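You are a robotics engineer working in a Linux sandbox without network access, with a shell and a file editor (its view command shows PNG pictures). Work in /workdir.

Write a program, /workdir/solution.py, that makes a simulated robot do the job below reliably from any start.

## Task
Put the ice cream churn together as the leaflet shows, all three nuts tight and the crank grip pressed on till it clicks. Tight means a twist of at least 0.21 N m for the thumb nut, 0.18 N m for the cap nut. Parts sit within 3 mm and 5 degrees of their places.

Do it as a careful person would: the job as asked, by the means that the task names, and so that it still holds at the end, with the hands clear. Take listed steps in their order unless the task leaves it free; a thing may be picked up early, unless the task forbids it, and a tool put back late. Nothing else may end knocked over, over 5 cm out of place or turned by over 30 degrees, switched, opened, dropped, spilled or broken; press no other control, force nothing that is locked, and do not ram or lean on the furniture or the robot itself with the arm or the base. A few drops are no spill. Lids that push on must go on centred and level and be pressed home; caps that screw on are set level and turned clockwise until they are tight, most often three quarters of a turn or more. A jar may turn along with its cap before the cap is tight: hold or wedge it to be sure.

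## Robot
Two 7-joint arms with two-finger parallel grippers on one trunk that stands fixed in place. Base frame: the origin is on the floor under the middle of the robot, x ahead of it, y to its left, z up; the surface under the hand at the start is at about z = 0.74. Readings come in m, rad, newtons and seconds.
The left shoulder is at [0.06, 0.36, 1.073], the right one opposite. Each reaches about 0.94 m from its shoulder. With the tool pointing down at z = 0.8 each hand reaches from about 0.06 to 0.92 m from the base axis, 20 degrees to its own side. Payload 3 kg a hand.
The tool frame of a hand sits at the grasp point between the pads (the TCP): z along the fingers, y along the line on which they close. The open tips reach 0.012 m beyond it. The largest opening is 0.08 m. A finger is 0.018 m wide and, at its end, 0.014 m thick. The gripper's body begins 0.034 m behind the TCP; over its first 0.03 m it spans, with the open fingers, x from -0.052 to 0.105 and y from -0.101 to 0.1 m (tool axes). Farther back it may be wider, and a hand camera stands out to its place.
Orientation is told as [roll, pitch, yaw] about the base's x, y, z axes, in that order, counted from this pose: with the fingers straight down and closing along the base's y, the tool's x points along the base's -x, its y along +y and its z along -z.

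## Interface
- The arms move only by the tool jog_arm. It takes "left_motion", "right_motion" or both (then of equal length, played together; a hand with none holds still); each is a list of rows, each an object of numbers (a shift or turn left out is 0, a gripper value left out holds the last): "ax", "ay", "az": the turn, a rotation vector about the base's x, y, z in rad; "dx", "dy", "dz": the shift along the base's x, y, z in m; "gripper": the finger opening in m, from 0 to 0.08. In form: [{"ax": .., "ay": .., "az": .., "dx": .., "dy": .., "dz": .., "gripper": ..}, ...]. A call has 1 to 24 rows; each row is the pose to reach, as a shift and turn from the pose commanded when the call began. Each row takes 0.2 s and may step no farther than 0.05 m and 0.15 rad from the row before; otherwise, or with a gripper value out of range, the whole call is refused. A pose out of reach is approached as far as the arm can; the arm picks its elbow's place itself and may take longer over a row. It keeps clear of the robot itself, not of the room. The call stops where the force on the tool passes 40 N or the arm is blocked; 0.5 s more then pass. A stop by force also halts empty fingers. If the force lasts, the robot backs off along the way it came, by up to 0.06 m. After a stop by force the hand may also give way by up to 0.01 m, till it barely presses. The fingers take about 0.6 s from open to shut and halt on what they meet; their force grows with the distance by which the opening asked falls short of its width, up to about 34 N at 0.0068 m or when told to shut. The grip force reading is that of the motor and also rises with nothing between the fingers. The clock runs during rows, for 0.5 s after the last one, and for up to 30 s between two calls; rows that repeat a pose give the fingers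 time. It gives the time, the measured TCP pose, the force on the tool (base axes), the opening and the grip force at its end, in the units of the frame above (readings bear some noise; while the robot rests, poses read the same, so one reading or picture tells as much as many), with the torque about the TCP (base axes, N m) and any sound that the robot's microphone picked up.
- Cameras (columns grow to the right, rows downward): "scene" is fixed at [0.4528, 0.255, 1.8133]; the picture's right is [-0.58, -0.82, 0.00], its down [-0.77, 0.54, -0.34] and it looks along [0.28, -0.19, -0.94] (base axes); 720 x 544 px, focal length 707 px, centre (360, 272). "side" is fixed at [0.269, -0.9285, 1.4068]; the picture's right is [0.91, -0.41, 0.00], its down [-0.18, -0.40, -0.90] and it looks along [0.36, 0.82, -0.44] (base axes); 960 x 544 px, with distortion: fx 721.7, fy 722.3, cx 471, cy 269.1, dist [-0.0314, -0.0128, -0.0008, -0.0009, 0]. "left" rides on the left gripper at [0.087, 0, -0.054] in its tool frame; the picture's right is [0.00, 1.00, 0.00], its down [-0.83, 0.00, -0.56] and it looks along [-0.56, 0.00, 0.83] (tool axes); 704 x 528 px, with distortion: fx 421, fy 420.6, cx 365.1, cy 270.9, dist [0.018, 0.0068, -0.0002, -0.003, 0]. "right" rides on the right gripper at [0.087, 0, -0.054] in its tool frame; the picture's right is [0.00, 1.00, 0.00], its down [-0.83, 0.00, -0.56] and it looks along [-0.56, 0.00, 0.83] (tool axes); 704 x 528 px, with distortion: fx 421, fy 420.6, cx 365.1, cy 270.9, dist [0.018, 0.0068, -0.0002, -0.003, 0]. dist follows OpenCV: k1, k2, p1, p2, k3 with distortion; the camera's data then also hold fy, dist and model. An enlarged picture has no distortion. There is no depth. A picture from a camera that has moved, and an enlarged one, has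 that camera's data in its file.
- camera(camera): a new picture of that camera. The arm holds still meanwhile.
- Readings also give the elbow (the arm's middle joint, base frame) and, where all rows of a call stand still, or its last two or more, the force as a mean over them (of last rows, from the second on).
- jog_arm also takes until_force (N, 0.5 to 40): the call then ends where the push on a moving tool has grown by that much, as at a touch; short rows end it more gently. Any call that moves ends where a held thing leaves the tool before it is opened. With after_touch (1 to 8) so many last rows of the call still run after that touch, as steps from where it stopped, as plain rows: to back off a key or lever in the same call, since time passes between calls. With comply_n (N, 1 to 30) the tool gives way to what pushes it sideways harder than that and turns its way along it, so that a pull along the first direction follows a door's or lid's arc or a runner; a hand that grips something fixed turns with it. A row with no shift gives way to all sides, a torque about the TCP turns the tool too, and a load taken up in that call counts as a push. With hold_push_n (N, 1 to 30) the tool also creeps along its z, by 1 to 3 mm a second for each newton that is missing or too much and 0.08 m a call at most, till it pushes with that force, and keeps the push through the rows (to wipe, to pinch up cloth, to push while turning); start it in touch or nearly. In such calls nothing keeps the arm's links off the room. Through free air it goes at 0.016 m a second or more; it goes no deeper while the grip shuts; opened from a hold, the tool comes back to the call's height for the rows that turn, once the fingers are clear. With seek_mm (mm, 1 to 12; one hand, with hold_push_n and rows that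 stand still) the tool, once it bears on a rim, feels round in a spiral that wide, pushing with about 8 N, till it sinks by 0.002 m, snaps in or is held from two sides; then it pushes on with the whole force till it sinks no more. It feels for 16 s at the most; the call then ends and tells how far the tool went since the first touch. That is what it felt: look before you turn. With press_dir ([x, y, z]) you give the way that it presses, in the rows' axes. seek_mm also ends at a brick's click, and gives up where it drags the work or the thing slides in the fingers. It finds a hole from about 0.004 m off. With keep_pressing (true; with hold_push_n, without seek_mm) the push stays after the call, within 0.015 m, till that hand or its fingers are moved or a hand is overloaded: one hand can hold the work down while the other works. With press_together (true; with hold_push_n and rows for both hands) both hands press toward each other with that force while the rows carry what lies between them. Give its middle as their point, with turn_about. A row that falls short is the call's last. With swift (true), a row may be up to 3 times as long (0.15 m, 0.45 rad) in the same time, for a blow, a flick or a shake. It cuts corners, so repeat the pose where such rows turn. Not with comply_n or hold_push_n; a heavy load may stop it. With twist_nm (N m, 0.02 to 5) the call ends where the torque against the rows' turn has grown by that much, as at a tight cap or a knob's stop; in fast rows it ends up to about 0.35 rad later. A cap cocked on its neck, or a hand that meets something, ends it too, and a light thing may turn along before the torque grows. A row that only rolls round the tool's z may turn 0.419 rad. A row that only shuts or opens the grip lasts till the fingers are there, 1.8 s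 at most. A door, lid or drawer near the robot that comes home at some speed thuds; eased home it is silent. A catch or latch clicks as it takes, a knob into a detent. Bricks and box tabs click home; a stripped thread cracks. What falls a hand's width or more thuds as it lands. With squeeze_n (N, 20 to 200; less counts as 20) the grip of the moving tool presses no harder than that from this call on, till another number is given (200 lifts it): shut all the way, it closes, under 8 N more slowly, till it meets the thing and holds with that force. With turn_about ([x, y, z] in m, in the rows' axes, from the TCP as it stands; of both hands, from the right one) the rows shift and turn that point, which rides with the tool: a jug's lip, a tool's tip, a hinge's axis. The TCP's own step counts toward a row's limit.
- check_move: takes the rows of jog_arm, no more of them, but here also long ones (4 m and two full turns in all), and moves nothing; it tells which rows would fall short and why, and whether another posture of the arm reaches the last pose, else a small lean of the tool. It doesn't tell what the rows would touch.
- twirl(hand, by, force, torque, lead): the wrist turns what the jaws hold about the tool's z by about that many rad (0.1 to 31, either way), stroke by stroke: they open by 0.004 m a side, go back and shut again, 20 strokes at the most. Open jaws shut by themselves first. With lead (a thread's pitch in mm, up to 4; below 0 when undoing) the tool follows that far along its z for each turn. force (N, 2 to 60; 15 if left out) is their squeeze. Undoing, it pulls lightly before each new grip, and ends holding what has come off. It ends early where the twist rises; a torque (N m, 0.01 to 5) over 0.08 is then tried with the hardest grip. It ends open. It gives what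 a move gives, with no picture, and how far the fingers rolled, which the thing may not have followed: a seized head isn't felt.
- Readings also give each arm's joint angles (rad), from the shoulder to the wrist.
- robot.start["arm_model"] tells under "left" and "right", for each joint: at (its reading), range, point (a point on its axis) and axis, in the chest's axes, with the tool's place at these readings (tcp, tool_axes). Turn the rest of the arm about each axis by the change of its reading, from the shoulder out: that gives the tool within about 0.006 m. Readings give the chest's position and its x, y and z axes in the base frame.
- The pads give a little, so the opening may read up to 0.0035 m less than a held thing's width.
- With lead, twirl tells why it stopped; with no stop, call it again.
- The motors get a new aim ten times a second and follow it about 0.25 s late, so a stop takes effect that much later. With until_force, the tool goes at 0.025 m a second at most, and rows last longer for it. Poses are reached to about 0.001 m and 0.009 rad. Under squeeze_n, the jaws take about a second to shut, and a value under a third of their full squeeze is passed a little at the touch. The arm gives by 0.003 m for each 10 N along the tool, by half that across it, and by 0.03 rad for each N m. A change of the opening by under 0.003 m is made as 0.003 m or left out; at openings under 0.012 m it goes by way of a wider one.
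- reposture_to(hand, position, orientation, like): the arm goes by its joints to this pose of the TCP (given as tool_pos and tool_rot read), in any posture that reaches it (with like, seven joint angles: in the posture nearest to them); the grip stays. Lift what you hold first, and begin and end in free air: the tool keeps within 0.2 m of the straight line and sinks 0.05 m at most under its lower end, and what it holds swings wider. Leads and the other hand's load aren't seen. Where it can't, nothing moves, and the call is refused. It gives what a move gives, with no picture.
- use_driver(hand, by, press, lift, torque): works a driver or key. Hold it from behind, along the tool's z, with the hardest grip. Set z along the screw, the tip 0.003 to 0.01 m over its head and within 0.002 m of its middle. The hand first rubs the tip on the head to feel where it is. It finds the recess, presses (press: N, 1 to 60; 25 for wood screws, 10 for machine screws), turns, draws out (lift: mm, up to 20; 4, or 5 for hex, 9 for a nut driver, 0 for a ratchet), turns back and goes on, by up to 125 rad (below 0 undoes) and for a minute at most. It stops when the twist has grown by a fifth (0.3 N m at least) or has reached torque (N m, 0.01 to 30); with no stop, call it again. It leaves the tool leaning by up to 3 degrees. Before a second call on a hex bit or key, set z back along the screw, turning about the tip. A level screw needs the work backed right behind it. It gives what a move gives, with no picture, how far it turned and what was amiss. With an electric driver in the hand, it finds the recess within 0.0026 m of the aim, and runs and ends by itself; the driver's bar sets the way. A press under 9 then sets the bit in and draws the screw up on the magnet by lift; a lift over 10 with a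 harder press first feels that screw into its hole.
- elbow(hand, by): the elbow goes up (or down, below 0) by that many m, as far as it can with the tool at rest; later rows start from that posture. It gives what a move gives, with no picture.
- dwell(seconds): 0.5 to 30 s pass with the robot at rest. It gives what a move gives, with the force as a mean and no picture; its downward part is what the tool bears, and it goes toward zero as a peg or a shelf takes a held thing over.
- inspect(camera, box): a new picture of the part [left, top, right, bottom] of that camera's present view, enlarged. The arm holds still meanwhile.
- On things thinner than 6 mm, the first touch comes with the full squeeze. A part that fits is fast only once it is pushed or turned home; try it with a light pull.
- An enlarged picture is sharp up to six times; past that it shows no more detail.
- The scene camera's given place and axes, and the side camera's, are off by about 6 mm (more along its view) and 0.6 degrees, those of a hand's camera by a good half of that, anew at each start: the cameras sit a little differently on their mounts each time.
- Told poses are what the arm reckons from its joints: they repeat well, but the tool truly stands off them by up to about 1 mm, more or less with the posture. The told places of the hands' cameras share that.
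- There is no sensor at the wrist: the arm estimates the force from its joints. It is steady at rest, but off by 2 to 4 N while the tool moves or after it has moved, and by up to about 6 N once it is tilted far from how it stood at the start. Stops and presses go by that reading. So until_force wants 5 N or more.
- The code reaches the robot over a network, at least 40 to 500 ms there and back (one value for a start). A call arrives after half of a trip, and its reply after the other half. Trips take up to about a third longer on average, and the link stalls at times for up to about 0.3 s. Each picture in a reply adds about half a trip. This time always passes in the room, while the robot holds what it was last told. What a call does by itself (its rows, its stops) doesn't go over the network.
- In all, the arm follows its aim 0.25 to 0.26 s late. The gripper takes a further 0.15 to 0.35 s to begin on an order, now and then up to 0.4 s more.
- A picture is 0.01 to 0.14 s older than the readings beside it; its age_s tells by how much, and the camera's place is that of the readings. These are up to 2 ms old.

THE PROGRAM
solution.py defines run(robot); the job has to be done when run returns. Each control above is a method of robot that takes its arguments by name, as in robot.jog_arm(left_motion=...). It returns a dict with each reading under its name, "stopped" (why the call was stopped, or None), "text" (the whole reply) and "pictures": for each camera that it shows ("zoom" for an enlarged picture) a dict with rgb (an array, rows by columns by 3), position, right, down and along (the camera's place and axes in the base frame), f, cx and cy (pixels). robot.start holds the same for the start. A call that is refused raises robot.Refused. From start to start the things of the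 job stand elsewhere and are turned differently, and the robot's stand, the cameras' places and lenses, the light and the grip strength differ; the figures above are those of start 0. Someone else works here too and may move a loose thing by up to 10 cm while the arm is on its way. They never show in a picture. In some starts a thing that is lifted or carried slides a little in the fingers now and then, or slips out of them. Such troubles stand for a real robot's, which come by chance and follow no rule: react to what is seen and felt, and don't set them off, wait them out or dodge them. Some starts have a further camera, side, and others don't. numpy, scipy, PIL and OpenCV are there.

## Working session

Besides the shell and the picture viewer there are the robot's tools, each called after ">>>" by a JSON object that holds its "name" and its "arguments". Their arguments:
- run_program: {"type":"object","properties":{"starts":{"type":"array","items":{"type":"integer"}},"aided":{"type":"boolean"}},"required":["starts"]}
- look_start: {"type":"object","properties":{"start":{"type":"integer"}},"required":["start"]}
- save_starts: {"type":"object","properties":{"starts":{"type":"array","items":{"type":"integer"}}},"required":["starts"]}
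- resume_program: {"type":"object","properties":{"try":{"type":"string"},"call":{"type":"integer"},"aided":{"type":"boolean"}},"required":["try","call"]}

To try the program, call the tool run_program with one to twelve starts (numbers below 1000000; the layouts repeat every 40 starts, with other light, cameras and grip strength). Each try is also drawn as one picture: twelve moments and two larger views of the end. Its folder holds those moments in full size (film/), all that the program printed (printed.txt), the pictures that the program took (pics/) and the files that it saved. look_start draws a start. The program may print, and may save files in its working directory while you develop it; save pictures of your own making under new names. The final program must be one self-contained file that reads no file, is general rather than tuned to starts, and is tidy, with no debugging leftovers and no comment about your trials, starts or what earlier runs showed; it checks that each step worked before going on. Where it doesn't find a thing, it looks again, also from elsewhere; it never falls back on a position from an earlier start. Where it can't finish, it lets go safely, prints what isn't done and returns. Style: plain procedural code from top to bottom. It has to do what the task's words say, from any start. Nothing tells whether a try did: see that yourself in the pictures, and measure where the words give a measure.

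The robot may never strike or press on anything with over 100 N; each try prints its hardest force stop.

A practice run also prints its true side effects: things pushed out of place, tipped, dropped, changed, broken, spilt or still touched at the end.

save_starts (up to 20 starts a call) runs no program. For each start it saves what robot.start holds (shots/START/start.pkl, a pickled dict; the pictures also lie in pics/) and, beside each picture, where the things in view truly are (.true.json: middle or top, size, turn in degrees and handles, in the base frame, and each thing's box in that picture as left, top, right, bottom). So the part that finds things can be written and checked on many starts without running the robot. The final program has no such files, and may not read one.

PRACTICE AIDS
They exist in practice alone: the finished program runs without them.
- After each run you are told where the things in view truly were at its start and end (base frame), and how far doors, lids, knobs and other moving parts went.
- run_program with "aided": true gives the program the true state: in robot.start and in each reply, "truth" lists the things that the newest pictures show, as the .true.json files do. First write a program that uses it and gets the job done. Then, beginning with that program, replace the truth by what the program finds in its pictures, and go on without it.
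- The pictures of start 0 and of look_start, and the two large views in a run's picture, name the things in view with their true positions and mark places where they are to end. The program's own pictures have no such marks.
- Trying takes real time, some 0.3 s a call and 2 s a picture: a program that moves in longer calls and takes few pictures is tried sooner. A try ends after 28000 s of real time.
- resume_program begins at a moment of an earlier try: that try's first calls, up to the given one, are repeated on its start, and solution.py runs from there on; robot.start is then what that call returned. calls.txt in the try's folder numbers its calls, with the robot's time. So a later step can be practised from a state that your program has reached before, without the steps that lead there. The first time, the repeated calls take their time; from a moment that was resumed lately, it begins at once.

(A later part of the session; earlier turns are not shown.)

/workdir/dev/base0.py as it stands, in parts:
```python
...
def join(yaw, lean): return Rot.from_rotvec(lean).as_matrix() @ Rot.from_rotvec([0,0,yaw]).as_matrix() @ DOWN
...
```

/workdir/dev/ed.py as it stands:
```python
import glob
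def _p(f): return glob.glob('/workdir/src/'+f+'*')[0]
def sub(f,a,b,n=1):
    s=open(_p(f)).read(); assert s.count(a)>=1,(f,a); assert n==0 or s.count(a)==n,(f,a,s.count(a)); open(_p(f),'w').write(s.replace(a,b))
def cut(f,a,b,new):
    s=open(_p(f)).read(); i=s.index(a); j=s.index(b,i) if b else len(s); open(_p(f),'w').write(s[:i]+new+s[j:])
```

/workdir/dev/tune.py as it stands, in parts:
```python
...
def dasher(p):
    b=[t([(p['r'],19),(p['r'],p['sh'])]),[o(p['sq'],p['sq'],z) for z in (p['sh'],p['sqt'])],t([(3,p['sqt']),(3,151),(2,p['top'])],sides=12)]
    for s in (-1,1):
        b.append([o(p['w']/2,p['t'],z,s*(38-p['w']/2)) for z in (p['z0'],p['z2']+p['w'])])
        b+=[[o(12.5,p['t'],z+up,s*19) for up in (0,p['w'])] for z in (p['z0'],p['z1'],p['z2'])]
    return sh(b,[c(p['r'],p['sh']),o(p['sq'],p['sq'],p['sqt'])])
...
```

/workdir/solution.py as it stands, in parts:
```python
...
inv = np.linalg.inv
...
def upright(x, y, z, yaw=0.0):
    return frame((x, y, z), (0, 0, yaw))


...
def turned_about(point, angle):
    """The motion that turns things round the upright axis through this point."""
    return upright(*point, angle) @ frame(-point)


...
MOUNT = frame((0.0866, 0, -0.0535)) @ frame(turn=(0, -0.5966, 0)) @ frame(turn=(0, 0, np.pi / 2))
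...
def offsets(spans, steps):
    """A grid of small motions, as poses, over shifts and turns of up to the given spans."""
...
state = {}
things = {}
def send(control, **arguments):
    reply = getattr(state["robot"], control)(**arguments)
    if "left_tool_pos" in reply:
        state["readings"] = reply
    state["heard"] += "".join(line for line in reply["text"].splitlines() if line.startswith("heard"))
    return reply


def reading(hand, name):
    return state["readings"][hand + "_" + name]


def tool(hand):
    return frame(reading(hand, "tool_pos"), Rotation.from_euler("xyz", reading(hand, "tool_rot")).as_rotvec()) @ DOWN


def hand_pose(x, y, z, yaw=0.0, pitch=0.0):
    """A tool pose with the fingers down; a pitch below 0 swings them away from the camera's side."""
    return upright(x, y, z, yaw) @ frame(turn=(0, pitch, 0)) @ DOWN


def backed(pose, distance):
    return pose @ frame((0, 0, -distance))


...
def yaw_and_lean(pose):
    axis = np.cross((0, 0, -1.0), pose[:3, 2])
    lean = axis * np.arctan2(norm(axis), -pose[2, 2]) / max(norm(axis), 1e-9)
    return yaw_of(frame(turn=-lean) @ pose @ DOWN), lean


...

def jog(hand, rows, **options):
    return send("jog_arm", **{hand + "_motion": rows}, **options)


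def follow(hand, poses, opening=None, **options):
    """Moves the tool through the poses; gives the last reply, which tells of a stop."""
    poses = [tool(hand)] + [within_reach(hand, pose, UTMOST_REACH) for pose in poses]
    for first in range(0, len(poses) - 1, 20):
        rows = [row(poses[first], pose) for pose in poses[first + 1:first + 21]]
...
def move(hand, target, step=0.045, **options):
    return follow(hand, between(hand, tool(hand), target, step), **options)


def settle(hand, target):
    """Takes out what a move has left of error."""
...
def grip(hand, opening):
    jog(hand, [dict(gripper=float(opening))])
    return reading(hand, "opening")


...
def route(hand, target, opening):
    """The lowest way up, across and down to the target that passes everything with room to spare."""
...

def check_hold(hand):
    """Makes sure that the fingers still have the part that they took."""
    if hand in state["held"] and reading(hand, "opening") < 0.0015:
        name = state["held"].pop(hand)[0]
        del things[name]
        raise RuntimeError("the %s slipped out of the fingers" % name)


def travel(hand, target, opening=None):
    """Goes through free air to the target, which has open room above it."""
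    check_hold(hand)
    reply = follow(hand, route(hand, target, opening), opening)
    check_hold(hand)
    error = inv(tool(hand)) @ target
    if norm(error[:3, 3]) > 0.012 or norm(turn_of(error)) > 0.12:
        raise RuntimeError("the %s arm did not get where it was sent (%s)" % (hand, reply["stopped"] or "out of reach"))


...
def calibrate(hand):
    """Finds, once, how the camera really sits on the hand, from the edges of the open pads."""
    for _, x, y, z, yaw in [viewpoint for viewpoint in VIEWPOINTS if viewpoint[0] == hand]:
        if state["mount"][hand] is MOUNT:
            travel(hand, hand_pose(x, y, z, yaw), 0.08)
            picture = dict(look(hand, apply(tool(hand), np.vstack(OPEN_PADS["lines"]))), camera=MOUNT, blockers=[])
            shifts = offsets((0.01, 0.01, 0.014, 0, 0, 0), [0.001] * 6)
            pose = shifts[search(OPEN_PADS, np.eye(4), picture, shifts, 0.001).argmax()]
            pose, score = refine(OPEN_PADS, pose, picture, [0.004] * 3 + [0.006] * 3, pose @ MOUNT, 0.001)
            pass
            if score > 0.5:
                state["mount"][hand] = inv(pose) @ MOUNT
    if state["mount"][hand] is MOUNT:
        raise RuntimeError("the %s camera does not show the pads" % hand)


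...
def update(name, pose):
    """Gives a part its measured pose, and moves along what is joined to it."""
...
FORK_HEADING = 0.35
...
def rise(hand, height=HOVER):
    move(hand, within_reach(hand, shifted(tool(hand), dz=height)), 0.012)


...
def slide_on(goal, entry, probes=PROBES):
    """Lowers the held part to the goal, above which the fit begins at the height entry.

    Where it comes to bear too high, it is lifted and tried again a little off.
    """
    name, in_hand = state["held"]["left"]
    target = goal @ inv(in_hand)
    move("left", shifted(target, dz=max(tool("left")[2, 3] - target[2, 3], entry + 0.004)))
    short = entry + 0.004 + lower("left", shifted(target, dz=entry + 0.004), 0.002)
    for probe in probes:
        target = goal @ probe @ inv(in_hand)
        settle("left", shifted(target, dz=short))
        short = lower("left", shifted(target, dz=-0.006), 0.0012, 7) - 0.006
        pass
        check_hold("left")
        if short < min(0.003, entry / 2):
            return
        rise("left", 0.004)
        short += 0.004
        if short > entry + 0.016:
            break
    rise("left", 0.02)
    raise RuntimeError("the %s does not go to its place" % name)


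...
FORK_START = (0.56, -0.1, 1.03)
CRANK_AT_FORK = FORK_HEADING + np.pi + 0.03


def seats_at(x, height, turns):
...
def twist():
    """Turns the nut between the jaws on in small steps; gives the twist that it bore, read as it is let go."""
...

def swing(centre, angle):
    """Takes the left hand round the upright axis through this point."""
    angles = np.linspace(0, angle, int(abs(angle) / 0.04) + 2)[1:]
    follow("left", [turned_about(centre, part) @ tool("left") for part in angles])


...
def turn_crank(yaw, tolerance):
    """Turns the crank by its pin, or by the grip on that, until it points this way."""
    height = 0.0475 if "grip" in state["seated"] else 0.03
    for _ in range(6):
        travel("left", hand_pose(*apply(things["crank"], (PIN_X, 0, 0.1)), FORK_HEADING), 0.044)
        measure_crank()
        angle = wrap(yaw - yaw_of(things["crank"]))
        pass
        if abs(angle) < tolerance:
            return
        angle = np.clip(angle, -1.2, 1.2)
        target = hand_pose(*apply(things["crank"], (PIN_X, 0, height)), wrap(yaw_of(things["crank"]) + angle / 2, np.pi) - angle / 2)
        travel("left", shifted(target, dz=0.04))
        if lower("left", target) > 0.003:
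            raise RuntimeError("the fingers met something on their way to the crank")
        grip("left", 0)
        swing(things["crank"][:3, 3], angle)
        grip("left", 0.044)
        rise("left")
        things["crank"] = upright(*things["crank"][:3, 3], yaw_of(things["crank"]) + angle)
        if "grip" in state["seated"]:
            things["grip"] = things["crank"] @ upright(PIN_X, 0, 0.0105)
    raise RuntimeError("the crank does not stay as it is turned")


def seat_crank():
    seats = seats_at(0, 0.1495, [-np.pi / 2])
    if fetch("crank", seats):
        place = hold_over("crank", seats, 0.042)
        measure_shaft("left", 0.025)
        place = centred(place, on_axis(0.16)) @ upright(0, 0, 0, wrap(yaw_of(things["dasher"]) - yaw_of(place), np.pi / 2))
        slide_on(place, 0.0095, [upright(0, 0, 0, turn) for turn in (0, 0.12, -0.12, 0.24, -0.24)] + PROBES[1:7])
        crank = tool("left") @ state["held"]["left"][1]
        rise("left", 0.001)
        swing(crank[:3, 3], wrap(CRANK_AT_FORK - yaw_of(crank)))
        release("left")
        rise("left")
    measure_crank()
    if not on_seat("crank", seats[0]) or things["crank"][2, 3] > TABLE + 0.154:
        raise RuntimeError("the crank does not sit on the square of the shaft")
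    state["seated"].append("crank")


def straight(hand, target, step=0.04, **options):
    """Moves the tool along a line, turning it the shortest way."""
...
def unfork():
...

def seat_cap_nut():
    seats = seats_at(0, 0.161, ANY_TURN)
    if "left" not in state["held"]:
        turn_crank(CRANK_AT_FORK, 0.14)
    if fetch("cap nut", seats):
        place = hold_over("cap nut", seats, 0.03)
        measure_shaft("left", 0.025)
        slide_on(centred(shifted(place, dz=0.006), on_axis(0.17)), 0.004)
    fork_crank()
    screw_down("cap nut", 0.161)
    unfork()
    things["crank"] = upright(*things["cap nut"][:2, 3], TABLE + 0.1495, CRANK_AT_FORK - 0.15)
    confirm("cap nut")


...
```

>>> {"name": "resume_program", "arguments": {"try": "027_start43", "call": 360, "aided": true}}

```text
start 43: the program ran to its end; ended at 1312 s after 57 calls; force stops 0; side effects: ch crank is still touched; picture: runs/030_start43/film.png
truly, at the start (base frame, m): churn tub middle [0.757, 0.17, 0.821], turned -89.0 degrees; churn canister middle [0.615, 0.374, 0.79], turned -83.0 degrees; dasher middle [0.745, 0.352, 0.82], turned -97.0 degrees; canister lid middle [0.77, 0.502, 0.753], turned -125.0 degrees; churn bridge middle [0.753, -0.041, 0.746], turned -6.0 degrees; churn crank middle [0.872, -0.132, 0.758], turned -111.0 degrees; thumb nut middle [0.735, 0.023, 0.747], turned -90.0 degrees; thumb nut middle [0.628, -0.129, 0.747], turned -124.0 degrees; cap nut middle [0.686, -0.127, 0.75], turned -81.0 degrees; crank grip middle [0.689, -0.186, 0.763], turned -76.0 degrees; dasher stand middle [0.745, 0.352, 0.751], turned -97.0 degrees
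truly, at the end (base frame, m): churn tub middle [0.756, 0.179, 0.821], turned -90.0 degrees; churn canister middle [0.757, 0.179, 0.804], turned -157.0 degrees; canister lid middle [0.757, 0.178, 0.86], turned 174.0 degrees; churn bridge middle [0.757, 0.178, 0.882], turned -90.0 degrees; churn crank middle [0.733, 0.169, 0.908], turned -161.0 degrees; thumb nut middle [0.755, 0.083, 0.895], turned -1.0 degrees; thumb nut middle [0.757, 0.275, 0.895], turned -153.0 degrees; cap nut middle [0.757, 0.177, 0.911], turned 75.0 degrees; crank grip middle [0.689, -0.186, 0.763], turned -76.0 degrees; dasher stand middle [0.745, 0.352, 0.751], turned -97.0 degrees; churn leaflet middle [1.006, 0.215, 0.873], turned -95.0 degrees
nk y-159 ap nut y66 Tz -0.18 hand -10.7 z 0.9210 F [1.8, 0.8, 0.2]
ccw 4  crank y-160 ap nut y73 Tz -0.06 hand -3.9 z 0.9211 F [-1.9, 1.6, 0.4]
ccw 5  crank y-160 ap nut y80 Tz 0.04 hand 3.3 z 0.9211 F [1.0, 0.8, 0.7]
ccw 6  crank y-160 ap nut y87 Tz 0.10 hand 10.2 z 0.9208 F [0.8, 1.4, 1.4]
ccw 7  crank y-160 ap nut y93 Tz -0.04 hand 17.0 z 0.9209 F [0.9, 1.3, 0.2]
ccw 8  crank y-160 ap nut y100 Tz -0.11 hand 23.9 z 0.9209 F [0.9, 0.2, 1.2]
cw 0  crank y-161 ap nut y97 Tz 0.13 hand 20.9 z 0.9209 F [2.8, 0.7, 0.5]
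cw 1  crank y-161 ap nut y94 Tz 0.18 hand 17.4 z 0.9209 F [0.0, -1.4, -1.4]
press  crank y-161 ap nut y94 Tz 0.08 hand 17.2 z 0.9204 F [-7.5, 0.8, 25.4]
cw pressed 0  crank y-162 ap nut y87 Tz 0.30 hand 10.6 z 0.9204 F [-5.8, 2.4, 26.6]
cw pressed 1  crank y-162 ap nut y80 Tz 0.29 hand 3.8 z 0.9204 F [-6.7, 2.9, 23.7]
cw pressed 2  crank y-163 ap nut y74 Tz 0.50 hand -3.0 z 0.9203 F [-3.8, 2.0, 25.7]
open  crank y-161 ap nut y75 Tz 0.08 hand -2.8 z 0.9205 F [0.7, -0.7, 0.1]
```

```bash
cd /workdir; cat runs/030_start43/printed.txt | cut -c1-200
```

```text
fork shut  crank y-161 ap nut y46 Tz 0.03 hand -40.9 z 0.9206 F [0.3, -3.8, 1.4]
free  crank y-161 ap nut y46 Tz 0.01 hand -37.8 z 0.9209 F [-1.0, -1.5, 0.0]
gripped  crank y-161 ap nut y46 Tz 0.07 hand -37.8 z 0.9206 F [0.5, -0.3, 0.0]
ccw 0  crank y-160 ap nut y47 Tz -0.11 hand -31.3 z 0.9208 F [-0.8, -2.2, 0.9]
ccw 1  crank y-160 ap nut y52 Tz -0.27 hand -24.7 z 0.9210 F [-0.8, 2.2, -0.1]
ccw 2  crank y-160 ap nut y59 Tz -0.26 hand -17.5 z 0.9210 F [0.9, 0.7, 0.2]
ccw 3  crank y-159 ap nut y66 Tz -0.18 hand -10.7 z 0.9210 F [1.8, 0.8, 0.2]
ccw 4  crank y-160 ap nut y73 Tz -0.06 hand -3.9 z 0.9211 F [-1.9, 1.6, 0.4]
ccw 5  crank y-160 ap nut y80 Tz 0.04 hand 3.3 z 0.9211 F [1.0, 0.8, 0.7]
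ccw 6  crank y-160 ap nut y87 Tz 0.10 hand 10.2 z 0.9208 F [0.8, 1.4, 1.4]
ccw 7  crank y-160 ap nut y93 Tz -0.04 hand 17.0 z 0.9209 F [0.9, 1.3, 0.2]
ccw 8  crank y-160 ap nut y100 Tz -0.11 hand 23.9 z 0.9209 F [0.9, 0.2, 1.2]
cw 0  crank y-161 ap nut y97 Tz 0.13 hand 20.9 z 0.9209 F [2.8, 0.7, 0.5]
cw 1  crank y-161 ap nut y94 Tz 0.18 hand 17.4 z 0.9209 F [0.0, -1.4, -1.4]
press  crank y-161 ap nut y94 Tz 0.08 hand 17.2 z 0.9204 F [-7.5, 0.8, 25.4]
cw pressed 0  crank y-162 ap nut y87 Tz 0.30 hand 10.6 z 0.9204 F [-5.8, 2.4, 26.6]
cw pressed 1  crank y-162 ap nut y80 Tz 0.29 hand 3.8 z 0.9204 F [-6.7, 2.9, 23.7]
cw pressed 2  crank y-163 ap nut y74 Tz 0.50 hand -3.0 z 0.9203 F [-3.8, 2.0, 25.7]
open  crank y-161 ap nut y75 Tz 0.08 hand -2.8 z 0.9205 F [0.7, -0.7, 0.1]
                                                                                                                                                                                                        
```

```bash
cd /workdir; cat > dev/exp_play.py <<'EOF'

def show(tag):
    T={}
    for c in ('scene','left','right','side'):
        try: r=send('camera',camera=c); T.update({t['name']:t for t in r['truth']})
        except Exception as e: pass
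    print(tag,' '.join('%s y%.0f'%(n[-6:],T[n]['yaw']) for n in ('dasher','churn crank','cap nut') if n in T),
          'Tz %.2f'%reading('left','wrist_torque')[2],'hand %.1f'%np.degrees(yaw_and_lean(tool('left'))[0]),'z %.4f'%tool('left')[2,3],'F',reading('left','wrist_force'))
def run(robot):
    state.update({"robot": robot, "readings": robot.start, "heard":"", "held":{}})
    opening=reading('left','opening')
    grip('right',0); show('fork shut')
    jog("left", [{"az": 0.03}, {"az": 0.06}])
    jog("left", [{"gripper": 0.0}], squeeze_n=200); show('gripped')
    jog("left", [{"az": 0.06*i} for i in range(1,9)]); show('ccw .48')
    jog("left", [{"az": 0.06*i} for i in range(1,4)]); show('ccw .66')
    jog("left", [{"az": 0.06*i} for i in range(1,5)]); show('ccw .9')
    jog("left", [{"az": -0.06}] * 2); show('cw')
    jog("left", [{"az": -0.06}] * 2); show('cw')
    jog("left", [{"az": 0.0}] * 8+[{"az": -0.04*i} for i in range(1,13)], hold_push_n=25); show('pressed')
    for i in range(12):
        jog("left", [{"az": -0.04}] * 2); show('cw %d'%i)
        if reading('left','wrist_torque')[2]>0.36: break
    grip('left',opening); show('open')
    rise('left',0.1); show('up')
    print(' '*1500)
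EOF
cat src/*.py dev/exp_play.py | sed 's/^\( *\)note(.*#D$/\1pass/' | grep -v '#D$' > solution.py; python3 -c "compile(open('/workdir/solution.py').read(),'s','exec')"
```

```text
(no output)
```

>>> {"name": "resume_program", "arguments": {"try": "027_start43", "call": 360, "aided": true}}

```text
start 43: the program ran to its end; ended at 1311 s after 66 calls; force stops 0; side effects: ch crank is still touched; picture: runs/031_start43/film.png
truly, at the start (base frame, m): churn tub middle [0.757, 0.17, 0.821], turned -89.0 degrees; churn canister middle [0.615, 0.374, 0.79], turned -83.0 degrees; dasher middle [0.745, 0.352, 0.82], turned -97.0 degrees; canister lid middle [0.77, 0.502, 0.753], turned -125.0 degrees; churn bridge middle [0.753, -0.041, 0.746], turned -6.0 degrees; churn crank middle [0.872, -0.132, 0.758], turned -111.0 degrees; thumb nut middle [0.735, 0.023, 0.747], turned -90.0 degrees; thumb nut middle [0.628, -0.129, 0.747], turned -124.0 degrees; cap nut middle [0.686, -0.127, 0.75], turned -81.0 degrees; crank grip middle [0.689, -0.186, 0.763], turned -76.0 degrees; dasher stand middle [0.745, 0.352, 0.751], turned -97.0 degrees
truly, at the end (base frame, m): churn tub middle [0.756, 0.179, 0.821], turned -90.0 degrees; churn canister middle [0.757, 0.178, 0.804], turned -157.0 degrees; canister lid middle [0.757, 0.178, 0.859], turned 174.0 degrees; churn bridge middle [0.756, 0.178, 0.882], turned -90.0 degrees; churn crank middle [0.733, 0.169, 0.908], turned -161.0 degrees; thumb nut middle [0.755, 0.083, 0.895], turned -1.0 degrees; thumb nut middle [0.757, 0.275, 0.895], turned -153.0 degrees; cap nut middle [0.757, 0.177, 0.911], turned 49.0 degrees; crank grip middle [0.689, -0.186, 0.763], turned -76.0 degrees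; dasher stand middle [0.745, 0.352, 0.751], turned -97.0 degrees; churn leaflet middle [1.006, 0.215, 0.873], turned -95.0 degrees
ut  crank y-161 ap nut y46 Tz 0.03 hand -40.9 z 0.9206 F [0.3, -3.8, 1.4]
gripped  crank y-161 ap nut y46 Tz 0.02 hand -37.9 z 0.9202 F [2.1, -2.6, 0.1]
ccw .48  crank y-159 ap nut y65 Tz -0.28 hand -10.8 z 0.9204 F [4.5, 0.2, -0.3]
ccw .66  crank y-159 ap nut y75 Tz -0.19 hand -0.3 z 0.9204 F [4.0, -1.9, 1.3]
ccw .9  crank y-159 ap nut y89 Tz -0.05 hand 13.6 z 0.9205 F [3.4, 1.4, 1.4]
cw  crank y-160 ap nut y86 Tz 0.02 hand 10.7 z 0.9205 F [2.6, 0.8, 2.2]
cw  crank y-160 ap nut y82 Tz 0.19 hand 7.1 z 0.9206 F [2.5, 0.4, 1.6]
pressed  crank y-161 ap nut y56 Tz 0.26 hand -20.1 z 0.9201 F [-0.6, -0.3, 26.7]
cw 0  crank y-161 ap nut y54 Tz 0.27 hand -22.5 z 0.9199 F [-0.9, -0.5, 26.2]
cw 1  crank y-161 ap nut y51 Tz 0.25 hand -24.7 z 0.9199 F [-1.0, -0.1, 25.1]
cw 2  crank y-161 ap nut y49 Tz 0.37 hand -27.0 z 0.9199 F [-2.8, 0.6, 26.9]
open  crank y-161 ap nut y49 Tz 0.13 hand -27.1 z 0.9200 F [1.1, -0.5, 2.5]
up  crank y-161 ap nut y49 Tz -0.06 hand -27.6 z 1.0041 F [-2.0, -1.4, -1.0]
```

```bash
cd /workdir; cat runs/031_start43/printed.txt | cut -c1-200
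```

```text
fork shut  crank y-161 ap nut y46 Tz 0.03 hand -40.9 z 0.9206 F [0.3, -3.8, 1.4]
gripped  crank y-161 ap nut y46 Tz 0.02 hand -37.9 z 0.9202 F [2.1, -2.6, 0.1]
ccw .48  crank y-159 ap nut y65 Tz -0.28 hand -10.8 z 0.9204 F [4.5, 0.2, -0.3]
ccw .66  crank y-159 ap nut y75 Tz -0.19 hand -0.3 z 0.9204 F [4.0, -1.9, 1.3]
ccw .9  crank y-159 ap nut y89 Tz -0.05 hand 13.6 z 0.9205 F [3.4, 1.4, 1.4]
cw  crank y-160 ap nut y86 Tz 0.02 hand 10.7 z 0.9205 F [2.6, 0.8, 2.2]
cw  crank y-160 ap nut y82 Tz 0.19 hand 7.1 z 0.9206 F [2.5, 0.4, 1.6]
pressed  crank y-161 ap nut y56 Tz 0.26 hand -20.1 z 0.9201 F [-0.6, -0.3, 26.7]
cw 0  crank y-161 ap nut y54 Tz 0.27 hand -22.5 z 0.9199 F [-0.9, -0.5, 26.2]
cw 1  crank y-161 ap nut y51 Tz 0.25 hand -24.7 z 0.9199 F [-1.0, -0.1, 25.1]
cw 2  crank y-161 ap nut y49 Tz 0.37 hand -27.0 z 0.9199 F [-2.8, 0.6, 26.9]
open  crank y-161 ap nut y49 Tz 0.13 hand -27.1 z 0.9200 F [1.1, -0.5, 2.5]
up  crank y-161 ap nut y49 Tz -0.06 hand -27.6 z 1.0041 F [-2.0, -1.4, -1.0]
                                                                                                                                                                                                        
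```

```bash
cd /workdir; python3 - <<'EOF'
s=open('dev/exp_play.py').read()
s=s.replace("""    rise('left',0.1); show('up')
""","""    rise('left',0.1); state['forked']=True; unfork(); show('up')
    move('left',hand_pose(0.62,0.18,0.92,0,-0.5)); show('low')
    r=send('inspect',camera='left',box=[250,100,450,250]); print([ (t['name'],t['yaw']) for t in r['truth']])
    move('left',hand_pose(0.47,0.42,1.03)); show('parked')
""")
open('dev/exp_play.py','w').write(s)
EOF
cat src/*.py dev/exp_play.py | sed 's/^\( *\)note(.*#D$/\1pass/' | grep -v '#D$' > solution.py; python3 -c "compile(open('/workdir/solution.py').read(),'s','exec')"
```

```text
(no output)
```

>>> {"name": "resume_program", "arguments": {"try": "027_start43", "call": 360, "aided": true}}

```text
start 43: the program ran to its end; ended at 1333 s after 91 calls; force stops 0; side effects: none; picture: runs/032_start43/film.png
truly, at the start (base frame, m): churn tub middle [0.757, 0.17, 0.821], turned -89.0 degrees; churn canister middle [0.615, 0.374, 0.79], turned -83.0 degrees; dasher middle [0.745, 0.352, 0.82], turned -97.0 degrees; canister lid middle [0.77, 0.502, 0.753], turned -125.0 degrees; churn bridge middle [0.753, -0.041, 0.746], turned -6.0 degrees; churn crank middle [0.872, -0.132, 0.758], turned -111.0 degrees; thumb nut middle [0.735, 0.023, 0.747], turned -90.0 degrees; thumb nut middle [0.628, -0.129, 0.747], turned -124.0 degrees; cap nut middle [0.686, -0.127, 0.75], turned -81.0 degrees; crank grip middle [0.689, -0.186, 0.763], turned -76.0 degrees; dasher stand middle [0.745, 0.352, 0.751], turned -97.0 degrees
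truly, at the end (base frame, m): churn tub middle [0.756, 0.179, 0.821], turned -90.0 degrees; churn canister middle [0.757, 0.178, 0.804], turned -158.0 degrees; canister lid middle [0.757, 0.178, 0.859], turned 173.0 degrees; churn bridge middle [0.757, 0.178, 0.882], turned -90.0 degrees; churn crank middle [0.732, 0.17, 0.908], turned -161.0 degrees; thumb nut middle [0.756, 0.083, 0.895], turned -1.0 degrees; thumb nut middle [0.757, 0.275, 0.895], turned -153.0 degrees; cap nut middle [0.756, 0.178, 0.911], turned 46.0 degrees; crank grip middle [0.689, -0.186, 0.763], turned -76.0 degrees; dasher stand middle [0.745, 0.352, 0.751], turned -97.0 degrees
5.9]
cw 0  crank y-162 ap nut y53 Tz 0.28 hand -22.5 z 0.9205 F [-8.0, 1.0, 25.9]
cw 1  crank y-162 ap nut y51 Tz 0.31 hand -24.9 z 0.9205 F [-7.6, 1.8, 26.1]
cw 2  crank y-162 ap nut y49 Tz 0.35 hand -27.1 z 0.9205 F [-7.4, 3.0, 25.4]
cw 3  crank y-162 ap nut y47 Tz 0.36 hand -29.5 z 0.9205 F [-8.2, 2.3, 24.8]
cw 4  crank y-162 ap nut y45 Tz 0.40 hand -31.7 z 0.9204 F [-8.1, 1.7, 24.4]
open  crank y-161 ap nut y46 Tz 0.14 hand -31.7 z 0.9206 F [-0.4, -1.5, 0.6]
up  crank y-161 ap nut y46 Tz 0.05 hand -32.5 z 1.0053 F [0.0, -1.4, 0.2]
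low dasher y-79  crank y-161 ap nut y46 Tz 0.25 hand 0.0 z 0.9199 F [-0.2, -1.6, 1.5]
[('churn tub', -90.0), ('churn canister', -158.0), ('dasher', -79.0), ('canister lid', 173.0), ('churn bridge', -90.0), ('churn crank', -161.0), ('thumb nut', -1.0), ('thumb nut', -153.0), ('cap nut', 46.0), ('crank grip', -76.0), ('dasher stand', -97.0), ('churn leaflet', -95.0)]
parked dasher y-79  crank y-161 ap nut y46 Tz -0.04 hand 0.2 z 1.0299 F [-0.5, -2.7, 0.7]
```

```bash
cd /workdir; tail -8 runs/032_start43/printed.txt | cut -c1-300
```

```text
cw 3  crank y-162 ap nut y47 Tz 0.36 hand -29.5 z 0.9205 F [-8.2, 2.3, 24.8]
cw 4  crank y-162 ap nut y45 Tz 0.40 hand -31.7 z 0.9204 F [-8.1, 1.7, 24.4]
open  crank y-161 ap nut y46 Tz 0.14 hand -31.7 z 0.9206 F [-0.4, -1.5, 0.6]
up  crank y-161 ap nut y46 Tz 0.05 hand -32.5 z 1.0053 F [0.0, -1.4, 0.2]
low dasher y-79  crank y-161 ap nut y46 Tz 0.25 hand 0.0 z 0.9199 F [-0.2, -1.6, 1.5]
[('churn tub', -90.0), ('churn canister', -158.0), ('dasher', -79.0), ('canister lid', 173.0), ('churn bridge', -90.0), ('churn crank', -161.0), ('thumb nut', -1.0), ('thumb nut', -153.0), ('cap nut', 46.0), ('crank grip', -76.0), ('dasher stand', -97.0), ('churn leaflet', -95.0)]
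parked dasher y-79  crank y-161 ap nut y46 Tz -0.04 hand 0.2 z 1.0299 F [-0.5, -2.7, 0.7]
                                                                                                                                                                                                                                                                                                            
```

```bash
cd /workdir; cat > dev/exp_play.py <<'EOF'

def show(tag):
    T={}
    for c in ('left',):
        try: r=send('camera',camera=c); T.update({t['name']:t for t in r['truth']})
        except Exception as e: pass
    print(tag,' '.join('%s y%.0f'%(n[-6:],T[n]['yaw']) for n in ('dasher','churn crank','cap nut') if n in T),
          'Tz %.2f'%reading('left','wrist_torque')[2],'hand %.1f'%np.degrees(yaw_and_lean(tool('left'))[0]),'z %.4f'%tool('left')[2,3],'F',reading('left','wrist_force'))
def peek(tag,opening):
    grip('left',opening); here=tool('left'); rise('left',0.08); up=tool('left')
    move('left',hand_pose(0.757,0.33,1.0,-1.57,0)); move('left',hand_pose(0.757,0.36,0.93,-1.57,-0.5)); show(tag)
    r=send('inspect',camera='left',box=[250,100,450,250]); print('   ',[ (t['name'],t['yaw']) for t in r['truth'] if t['name']=='dasher'])
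    move('left',hand_pose(0.757,0.33,1.0,-1.57,0)); move('left',up); move('left',here,0.01); settle('left',here)
    jog("left", [{"gripper": 0.0}], squeeze_n=200)
def run(robot):
    state.update({"robot": robot, "readings": robot.start, "heard":"", "held":{}})
    opening=reading('left','opening')
    grip('right',0); show('fork shut')
    jog("left", [{"az": 0.03}, {"az": 0.06}])
    jog("left", [{"gripper": 0.0}], squeeze_n=200); show('gripped')
    jog("left", [{"az": 0.06*i} for i in range(1,16)]); peek('ccw .9',opening)
    jog("left", [{"az": 0.06*i} for i in range(1,16)]); peek('ccw 1.8',opening)
    jog("left", [{"az": -0.06*i} for i in range(1,11)]); peek('back to 1.2',opening)
    jog("left", [{"az": -0.06*i} for i in range(1,11)]); peek('back to .6',opening)
    jog("left", [{"az": -0.06*i} for i in range(1,6)]); peek('back to .3',opening)
    grip('left',opening)
    print(' '*1500)
EOF
cat src/*.py dev/exp_play.py | sed 's/^\( *\)note(.*#D$/\1pass/' | grep -v '#D$' > solution.py; python3 -c "compile(open('/workdir/solution.py').read(),'s','exec')"
```

```text
(no output)
```

>>> {"name": "resume_program", "arguments": {"try": "027_start43", "call": 360, "aided": true}}

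```text
start 43: the program ran to its end; ended at 1389 s after 68 calls; force stops 0; side effects: ch crank is still touched; picture: runs/033_start43/film.png
truly, at the start (base frame, m): churn tub middle [0.757, 0.17, 0.821], turned -89.0 degrees; churn canister middle [0.615, 0.374, 0.79], turned -83.0 degrees; dasher middle [0.745, 0.352, 0.82], turned -97.0 degrees; canister lid middle [0.77, 0.502, 0.753], turned -125.0 degrees; churn bridge middle [0.753, -0.041, 0.746], turned -6.0 degrees; churn crank middle [0.872, -0.132, 0.758], turned -111.0 degrees; thumb nut middle [0.735, 0.023, 0.747], turned -90.0 degrees; thumb nut middle [0.628, -0.129, 0.747], turned -124.0 degrees; cap nut middle [0.686, -0.127, 0.75], turned -81.0 degrees; crank grip middle [0.689, -0.186, 0.763], turned -76.0 degrees; dasher stand middle [0.745, 0.352, 0.751], turned -97.0 degrees
truly, at the end (base frame, m): churn tub middle [0.757, 0.177, 0.821], turned -90.0 degrees; churn canister middle [0.758, 0.177, 0.804], turned -158.0 degrees; canister lid middle [0.758, 0.177, 0.859], turned 173.0 degrees; churn bridge middle [0.758, 0.177, 0.882], turned -90.0 degrees; churn crank middle [0.734, 0.169, 0.908], turned -163.0 degrees; thumb nut middle [0.756, 0.081, 0.895], turned -1.0 degrees; thumb nut middle [0.758, 0.273, 0.895], turned -153.0 degrees; cap nut middle [0.759, 0.176, 0.911], turned 71.0 degrees; crank grip middle [0.689, -0.186, 0.763], turned -76.0 degrees; dasher stand middle [0.745, 0.352, 0.751], turned -97.0 degrees; churn leaflet middle [1.006, 0.215, 0.873], turned -95.0 degrees
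fork shut  crank y-161 ap nut y46 Tz 0.03 hand -40.9 z 0.9206 F [0.3, -3.8, 1.4]
gripped  crank y-161 ap nut y46 Tz -0.02 hand -37.8 z 0.9206 F [0.6, 0.6, 0.3]
ccw .9  crank y-161 ap nut y88 Tz 0.10 hand -90.1 z 0.9299 F [-0.8, -0.4, -0.2]
    []
ccw 1.8  crank y-160 ap nut y139 Tz 0.10 hand -89.6 z 0.9303 F [-1.0, -0.4, -2.1]
    []
back to 1.2  crank y-161 ap nut y103 Tz 0.16 hand -90.1 z 0.9297 F [-0.7, -1.7, 0.9]
    []
back to .6  crank y-162 ap nut y75 Tz 0.07 hand -89.9 z 0.9315 F [-0.3, -1.7, -2.0]
    []
back to .3  crank y-163 ap nut y71 Tz 0.14 hand -89.6 z 0.9303 F [-1.7, 0.2, -1.1]
    []
```

```bash
cd /workdir; cat runs/033_start43/printed.txt | cut -c1-200
```

```text
fork shut  crank y-161 ap nut y46 Tz 0.03 hand -40.9 z 0.9206 F [0.3, -3.8, 1.4]
gripped  crank y-161 ap nut y46 Tz -0.02 hand -37.8 z 0.9206 F [0.6, 0.6, 0.3]
ccw .9  crank y-161 ap nut y88 Tz 0.10 hand -90.1 z 0.9299 F [-0.8, -0.4, -0.2]
    []
ccw 1.8  crank y-160 ap nut y139 Tz 0.10 hand -89.6 z 0.9303 F [-1.0, -0.4, -2.1]
    []
back to 1.2  crank y-161 ap nut y103 Tz 0.16 hand -90.1 z 0.9297 F [-0.7, -1.7, 0.9]
    []
back to .6  crank y-162 ap nut y75 Tz 0.07 hand -89.9 z 0.9315 F [-0.3, -1.7, -2.0]
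    []
back to .3  crank y-163 ap nut y71 Tz 0.14 hand -89.6 z 0.9303 F [-1.7, 0.2, -1.1]
    []
                                                                                                                                                                                                        
```

```bash
cd /workdir; cat > dev/exp_play.py <<'EOF'

def show(tag):
    r=send('camera',camera='left'); T={t['name']:t for t in r['truth']}
    print(tag,' '.join('%s y%.0f'%(n[-6:],T[n]['yaw']) for n in ('dasher','churn crank','cap nut') if n in T),
          'Tz %.2f'%reading('left','wrist_torque')[2],'hand %.1f'%np.degrees(yaw_and_lean(tool('left'))[0]),'z %.4f'%tool('left')[2,3],'F',reading('left','wrist_force'))
def peek(tag,opening):
    grip('left',opening); here=tool('left'); rise('left',0.09); up=tool('left'); fork=tool('right')
    grip('right',0.048); straight('right',backed(fork,0.2),0.02)
    move('left',hand_pose(0.66,0.18,1.0,0,0)); move('left',hand_pose(0.63,0.18,0.95,0,-0.5)); show(tag)
    move('left',hand_pose(0.66,0.18,1.0,0,0)); move('left',up); straight('right',backed(fork,0.03),0.02); straight('right',fork,0.004); grip('right',0)
    move('left',here,0.01); settle('left',here)
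    jog("left", [{"gripper": 0.0}], squeeze_n=200)
def run(robot):
    state.update({"robot": robot, "readings": robot.start, "heard":"", "held":{}})
    opening=reading('left','opening')
    grip('right',0); show('fork shut')
    jog("left", [{"az": 0.03}, {"az": 0.06}])
    jog("left", [{"gripper": 0.0}], squeeze_n=200); show('gripped')
    jog("left", [{"az": 0.06*i} for i in range(1,16)]); peek('ccw .9',opening)
    jog("left", [{"az": 0.06*i} for i in range(1,16)]); peek('ccw 1.8',opening)
    jog("left", [{"az": -0.06*i} for i in range(1,11)]); peek('back to 1.2',opening)
    jog("left", [{"az": -0.06*i} for i in range(1,11)]); peek('back to .6',opening)
    jog("left", [{"az": -0.06*i} for i in range(1,6)]); peek('back to .3',opening)
    grip('left',opening)
    print(' '*1500)
EOF
cat src/*.py dev/exp_play.py | sed 's/^\( *\)note(.*#D$/\1pass/' | grep -v '#D$' > solution.py; python3 -c "compile(open('/workdir/solution.py').read(),'s','exec')"
```

```text
(no output)
```

>>> {"name": "resume_program", "arguments": {"try": "027_start43", "call": 360, "aided": true}}

```text
start 43: the program ran to its end; ended at 1436 s after 96 calls; force stops 0; side effects: ch crank is still touched; picture: runs/034_start43/film.png
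truly, at the start (base frame, m): churn tub middle [0.757, 0.17, 0.821], turned -89.0 degrees; churn canister middle [0.615, 0.374, 0.79], turned -83.0 degrees; dasher middle [0.745, 0.352, 0.82], turned -97.0 degrees; canister lid middle [0.77, 0.502, 0.753], turned -125.0 degrees; churn bridge middle [0.753, -0.041, 0.746], turned -6.0 degrees; churn crank middle [0.872, -0.132, 0.758], turned -111.0 degrees; thumb nut middle [0.735, 0.023, 0.747], turned -90.0 degrees; thumb nut middle [0.628, -0.129, 0.747], turned -124.0 degrees; cap nut middle [0.686, -0.127, 0.75], turned -81.0 degrees; crank grip middle [0.689, -0.186, 0.763], turned -76.0 degrees; dasher stand middle [0.745, 0.352, 0.751], turned -97.0 degrees
truly, at the end (base frame, m): churn tub middle [0.756, 0.178, 0.821], turned -90.0 degrees; churn canister middle [0.757, 0.178, 0.804], turned -158.0 degrees; dasher middle [0.756, 0.178, 0.834], turned -77.0 degrees; canister lid middle [0.757, 0.178, 0.859], turned 173.0 degrees; churn bridge middle [0.757, 0.178, 0.882], turned -90.0 degrees; churn crank middle [0.731, 0.169, 0.908], turned -160.0 degrees; thumb nut middle [0.756, 0.082, 0.895], turned -1.0 degrees; thumb nut middle [0.757, 0.274, 0.895], turned -153.0 degrees; cap nut middle [0.755, 0.178, 0.911], turned 60.0 degrees; crank grip middle [0.689, -0.186, 0.763], turned -76.0 degrees; dasher stand middle [0.745, 0.352, 0.751], turned -97.0 degrees; churn leaflet middle [1.006, 0.215, 0.873], turned -95.0 degrees
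fork shut  crank y-161 ap nut y46 Tz 0.03 hand -40.9 z 0.9206 F [0.3, -3.8, 1.4]
gripped  crank y-161 ap nut y46 Tz -0.02 hand -37.8 z 0.9206 F [0.6, 0.6, 0.3]
ccw .9  crank y-161 ap nut y88 Tz 0.31 hand -0.1 z 0.9510 F [-1.6, -0.6, 0.0]
ccw 1.8 dasher y-62  crank y-160 ap nut y141 Tz 0.23 hand -0.0 z 0.9505 F [-0.7, -2.3, 1.2]
back to 1.2  crank y-160 ap nut y104 Tz 0.20 hand -0.1 z 0.9508 F [0.2, -2.0, 0.4]
back to .6  crank y-161 ap nut y75 Tz 0.25 hand -0.3 z 0.9489 F [-1.1, -1.5, -0.1]
back to .3 dasher y-78  crank y-161 ap nut y59 Tz 0.20 hand 0.0 z 0.9513 F [-0.2, -0.7, -0.9]
```

```bash
cd /workdir; python3 - <<'EOF'
s=open('dev/exp_play.py').read()
s=s.replace("""show(tag)
    move('left',hand_pose(0.66""","""show(tag)
    for y in (0.16,0.2):
        move('left',hand_pose(0.63,y,0.92,0,-0.5)); show(tag)
    move('left',hand_pose(0.66""")
i=s.index("    jog(\"left\", [{\"az\": 0.06*i} for i in range(1,16)]); peek('ccw .9'")
s=s[:i]+'''    for force in (29,):
        jog("left", [{"az": 0.1*i} for i in range(1,16)]); show('ccw 1.5')
        jog("left", [{"az": 0.0}] * 10+[{"az": -0.1*i} for i in range(1,5)], hold_push_n=force); peek('pressed .4',opening)
        jog("left", [{"az": 0.0}] * 10+[{"az": -0.1*i} for i in range(1,5)], hold_push_n=force); peek('pressed .8',opening)
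        jog("left", [{"az": 0.0}] * 10+[{"az": -0.1*i} for i in range(1,5)], hold_push_n=force); peek('pressed 1.2',opening)
        jog("left", [{"az": 0.0}] * 10+[{"az": -0.1*i} for i in range(1,4)], hold_push_n=force); peek('pressed 1.5',opening)
    grip('left',opening)
    print(' '*1500)
'''
open('dev/exp_play.py','w').write(s)
EOF
cat src/*.py dev/exp_play.py | sed 's/^\( *\)note(.*#D$/\1pass/' | grep -v '#D$' > solution.py; python3 -c "compile(open('/workdir/solution.py').read(),'s','exec')"
```

```text
(no output)
```

>>> {"name": "resume_program", "arguments": {"try": "027_start43", "call": 360, "aided": true}}

```text
start 43: the program ran to its end; ended at 1422 s after 96 calls; force stops 0; side effects: ch crank is still touched; picture: runs/035_start43/film.png
truly, at the start (base frame, m): churn tub middle [0.757, 0.17, 0.821], turned -89.0 degrees; churn canister middle [0.615, 0.374, 0.79], turned -83.0 degrees; dasher middle [0.745, 0.352, 0.82], turned -97.0 degrees; canister lid middle [0.77, 0.502, 0.753], turned -125.0 degrees; churn bridge middle [0.753, -0.041, 0.746], turned -6.0 degrees; churn crank middle [0.872, -0.132, 0.758], turned -111.0 degrees; thumb nut middle [0.735, 0.023, 0.747], turned -90.0 degrees; thumb nut middle [0.628, -0.129, 0.747], turned -124.0 degrees; cap nut middle [0.686, -0.127, 0.75], turned -81.0 degrees; crank grip middle [0.689, -0.186, 0.763], turned -76.0 degrees; dasher stand middle [0.745, 0.352, 0.751], turned -97.0 degrees
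truly, at the end (base frame, m): churn tub middle [0.756, 0.179, 0.821], turned -90.0 degrees; churn canister middle [0.757, 0.178, 0.804], turned -159.0 degrees; dasher middle [0.757, 0.178, 0.834], turned -74.0 degrees; canister lid middle [0.757, 0.178, 0.859], turned 173.0 degrees; churn bridge middle [0.757, 0.178, 0.882], turned -90.0 degrees; churn crank middle [0.732, 0.169, 0.908], turned -161.0 degrees; thumb nut middle [0.756, 0.083, 0.895], turned -1.0 degrees; thumb nut middle [0.757, 0.275, 0.895], turned -153.0 degrees; cap nut middle [0.757, 0.177, 0.911], turned 45.0 degrees; crank grip middle [0.689, -0.186, 0.763], turned -76.0 degrees; dasher stand middle [0.745, 0.352, 0.751], turned -97.0 degrees; churn leaflet middle [1.006, 0.215, 0.873], turned -95.0 degrees
r y-74  crank y-161 ap nut y101 Tz 0.19 hand -0.1 z 0.9201 F [-1.3, -1.9, 0.5]
pressed .4 dasher y-74  crank y-161 ap nut y101 Tz 0.29 hand -0.4 z 0.9204 F [-1.9, -3.5, -0.8]
pressed .8  crank y-161 ap nut y82 Tz 0.33 hand -0.0 z 0.9508 F [-0.5, -2.1, -0.9]
pressed .8 dasher y-75  crank y-161 ap nut y82 Tz 0.19 hand 0.1 z 0.9205 F [-2.5, -0.4, 0.9]
pressed .8 dasher y-75  crank y-161 ap nut y82 Tz 0.32 hand -0.2 z 0.9192 F [-0.1, -3.4, 1.0]
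pressed 1.2  crank y-161 ap nut y60 Tz 0.27 hand -0.1 z 0.9513 F [0.4, -0.6, 2.0]
pressed 1.2 dasher y-75  crank y-161 ap nut y60 Tz 0.33 hand -0.2 z 0.9189 F [-1.9, -3.1, 0.8]
pressed 1.2 dasher y-75  crank y-161 ap nut y60 Tz 0.31 hand 0.3 z 0.9203 F [0.3, -4.2, -0.9]
pressed 1.5 dasher y-75  crank y-161 ap nut y44 Tz 0.22 hand -0.0 z 0.9495 F [0.0, -2.0, -0.1]
pressed 1.5 dasher y-75  crank y-161 ap nut y44 Tz 0.28 hand 0.1 z 0.9193 F [1.5, -1.9, 0.7]
pressed 1.5 dasher y-75  crank y-161 ap nut y44 Tz 0.23 hand -0.0 z 0.9210 F [0.3, -2.2, -0.1]
```

```bash
cd /workdir; cp -r src /tmp/src_v3
cd dev; python3 - <<'EOF'
from ed import *
sub('50','''            shifts = offsets((0.01, 0.01, 0.014, 0, 0, 0), [0.001] * 6)
''','''            shifts = MOUNT @ offsets((0.016, 0.016, 0.032, 0, 0, 0), (0.001, 0.001, 0.002, 1, 1, 1)) @ inv(MOUNT)
''')
sub('40','''def jog(hand, rows, **options):
    return send("jog_arm", **{hand + "_motion": rows}, **options)
''','''def jog(hand, rows, **options):
    reply = send("jog_arm", **{hand + "_motion": rows}, **options)
    if hand in state["held"] and ("left the tool" in (reply["stopped"] or "") or reading(hand, "opening") < 0.0015):
        name = state["held"].pop(hand)[0]
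        del things[name]
        raise RuntimeError("the %s slipped out of the fingers" % name)
    return reply
''')
cut('40','def check_hold(hand):','def travel(','')
sub('40','''    check_hold(hand)
    reply = follow(hand, route(hand, target, opening), opening)
    check_hold(hand)
''','''    reply = follow(hand, route(hand, target, opening), opening)
''')
sub('70','''        check_hold("left")
''','')
sub('90','''        check_hold(hand)
''','')
sub('80','''def swing(centre, angle):
    """Takes the left hand round the upright axis through this point."""
    angles = np.linspace(0, angle, int(abs(angle) / 0.04) + 2)[1:]
    follow("left", [turned_about(centre, part) @ tool("left") for part in angles])
''','''def swing(hand, centre, angle):
    """Takes a hand round the upright axis through this point."""
    angles = np.linspace(0, angle, int(abs(angle) / 0.04) + 2)[1:]
    follow(hand, [turned_about(centre, part) @ tool(hand) for part in angles])
''')
sub('80','swing(things["crank"][:3, 3], angle)','swing("left", things["crank"][:3, 3], angle)')
sub('80','swing(crank[:3, 3],','swing("left", crank[:3, 3],')
sub('80','''def seat_cap_nut():''','''def turn_pressed(angle):
    jog("left", [{"az": angle * share} for share in np.linspace(-0.9, 1, 20).clip(0).tolist()], hold_push_n=29)


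def centre_crank():
    """Sets the crank to the middle of its play on the square, to whose end the cap nut has dragged the dasher.

    Pressed into its socket, the dasher stands still while the nut is eased and run home again.
    """
    opening = reading("left", "opening")
    grip("right", 0)
    jog("left", [{"az": 0.06}])
    grip("left", 0)
    turn_pressed(0.8)
    swing("right", things["cap nut"][:3, 3], -SQUARE_PLAY)
    turn_pressed(-0.8 - SQUARE_PLAY)
    grip("left", opening)


def seat_cap_nut():''')
sub('80','''CRANK_AT_FORK = FORK_HEADING + np.pi + 0.03
''','''CRANK_AT_FORK = FORK_HEADING + np.pi + 0.03
SQUARE_PLAY = 0.13
''')
EOF
cd ..; cat > dev/exp_play.py <<'EOF'

def show(tag):
    r=send('camera',camera='left'); T={t['name']:t for t in r['truth']}
    print(tag,' '.join('%s y%.0f'%(n[-6:],T[n]['yaw']) for n in ('dasher','churn crank','cap nut') if n in T),
          'Tz %.2f'%reading('left','wrist_torque')[2],'hand %.1f'%np.degrees(yaw_and_lean(tool('left'))[0]),'z %.4f'%tool('left')[2,3],'F',reading('left','wrist_force'),reading('right','wrist_force'))
def run(robot):
    state.update({"robot": robot, "readings": robot.start, "heard":"", "held":{}})
    things['cap nut']=upright(*tool('left')[:2,3],.901)
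    centre_crank(); show('centred')
    print(twist()); show('twisted')
    rise('left',0.1); state['forked']=True; unfork(); show('up')
    move('left',hand_pose(0.62,0.18,0.92,0,-0.5)); show('low')
    move('left',hand_pose(0.47,0.42,1.03)); show('parked')
    print(' '*1500)
EOF
cat src/*.py dev/exp_play.py | sed 's/^\( *\)note(.*#D$/\1pass/' | grep -v '#D$' > solution.py; python3 -c "compile(open('/workdir/solution.py').read(),'s','exec')"
```

```text
(no output)
```

>>> {"name": "resume_program", "arguments": {"try": "027_start43", "call": 360, "aided": true}}

```text
start 43: the program ran to its end; ended at 1316 s after 24 calls; force stops 1, the hardest at 40 N; side effects: none; picture: runs/036_start43/film.png
truly, at the start (base frame, m): churn tub middle [0.757, 0.17, 0.821], turned -89.0 degrees; churn canister middle [0.615, 0.374, 0.79], turned -83.0 degrees; dasher middle [0.745, 0.352, 0.82], turned -97.0 degrees; canister lid middle [0.77, 0.502, 0.753], turned -125.0 degrees; churn bridge middle [0.753, -0.041, 0.746], turned -6.0 degrees; churn crank middle [0.872, -0.132, 0.758], turned -111.0 degrees; thumb nut middle [0.735, 0.023, 0.747], turned -90.0 degrees; thumb nut middle [0.628, -0.129, 0.747], turned -124.0 degrees; cap nut middle [0.686, -0.127, 0.75], turned -81.0 degrees; crank grip middle [0.689, -0.186, 0.763], turned -76.0 degrees; dasher stand middle [0.745, 0.352, 0.751], turned -97.0 degrees
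truly, at the end (base frame, m): churn tub middle [0.757, 0.179, 0.821], turned -91.0 degrees; churn canister middle [0.757, 0.178, 0.804], turned -158.0 degrees; canister lid middle [0.757, 0.178, 0.859], turned 173.0 degrees; churn bridge middle [0.757, 0.178, 0.882], turned -90.0 degrees; churn crank middle [0.731, 0.173, 0.908], turned -169.0 degrees; thumb nut middle [0.756, 0.083, 0.895], turned -2.0 degrees; thumb nut middle [0.758, 0.275, 0.895], turned -153.0 degrees; cap nut middle [0.756, 0.178, 0.911], turned 33.0 degrees; crank grip middle [0.689, -0.186, 0.763], turned -76.0 degrees; dasher stand middle [0.745, 0.352, 0.751], turned -97.0 degrees
centred  crank y-169 ap nut y33 Tz 0.09 hand -44.9 z 0.9199 F [-0.3, -1.3, 0.6] [0.9, 1.1, 1.3]
0.41999999999999993
twisted  crank y-169 ap nut y33 Tz -0.05 hand -11.7 z 0.9026 F [1.0, -1.4, 1.0] [-1.0, 1.9, 0.5]
up  crank y-169 ap nut y33 Tz 0.02 hand -13.5 z 1.0024 F [0.1, -1.4, 0.4] [0.2, 0.7, -1.3]
low dasher y-86  crank y-169 ap nut y33 Tz 0.18 hand 0.0 z 0.9204 F [0.6, -0.8, -0.1] [-0.6, 1.7, 0.5]
parked  crank y-169 ap nut y33 Tz 0.03 hand 0.0 z 1.0294 F [0.6, -2.2, 0.8] [-0.5, -0.8, -0.7]
```

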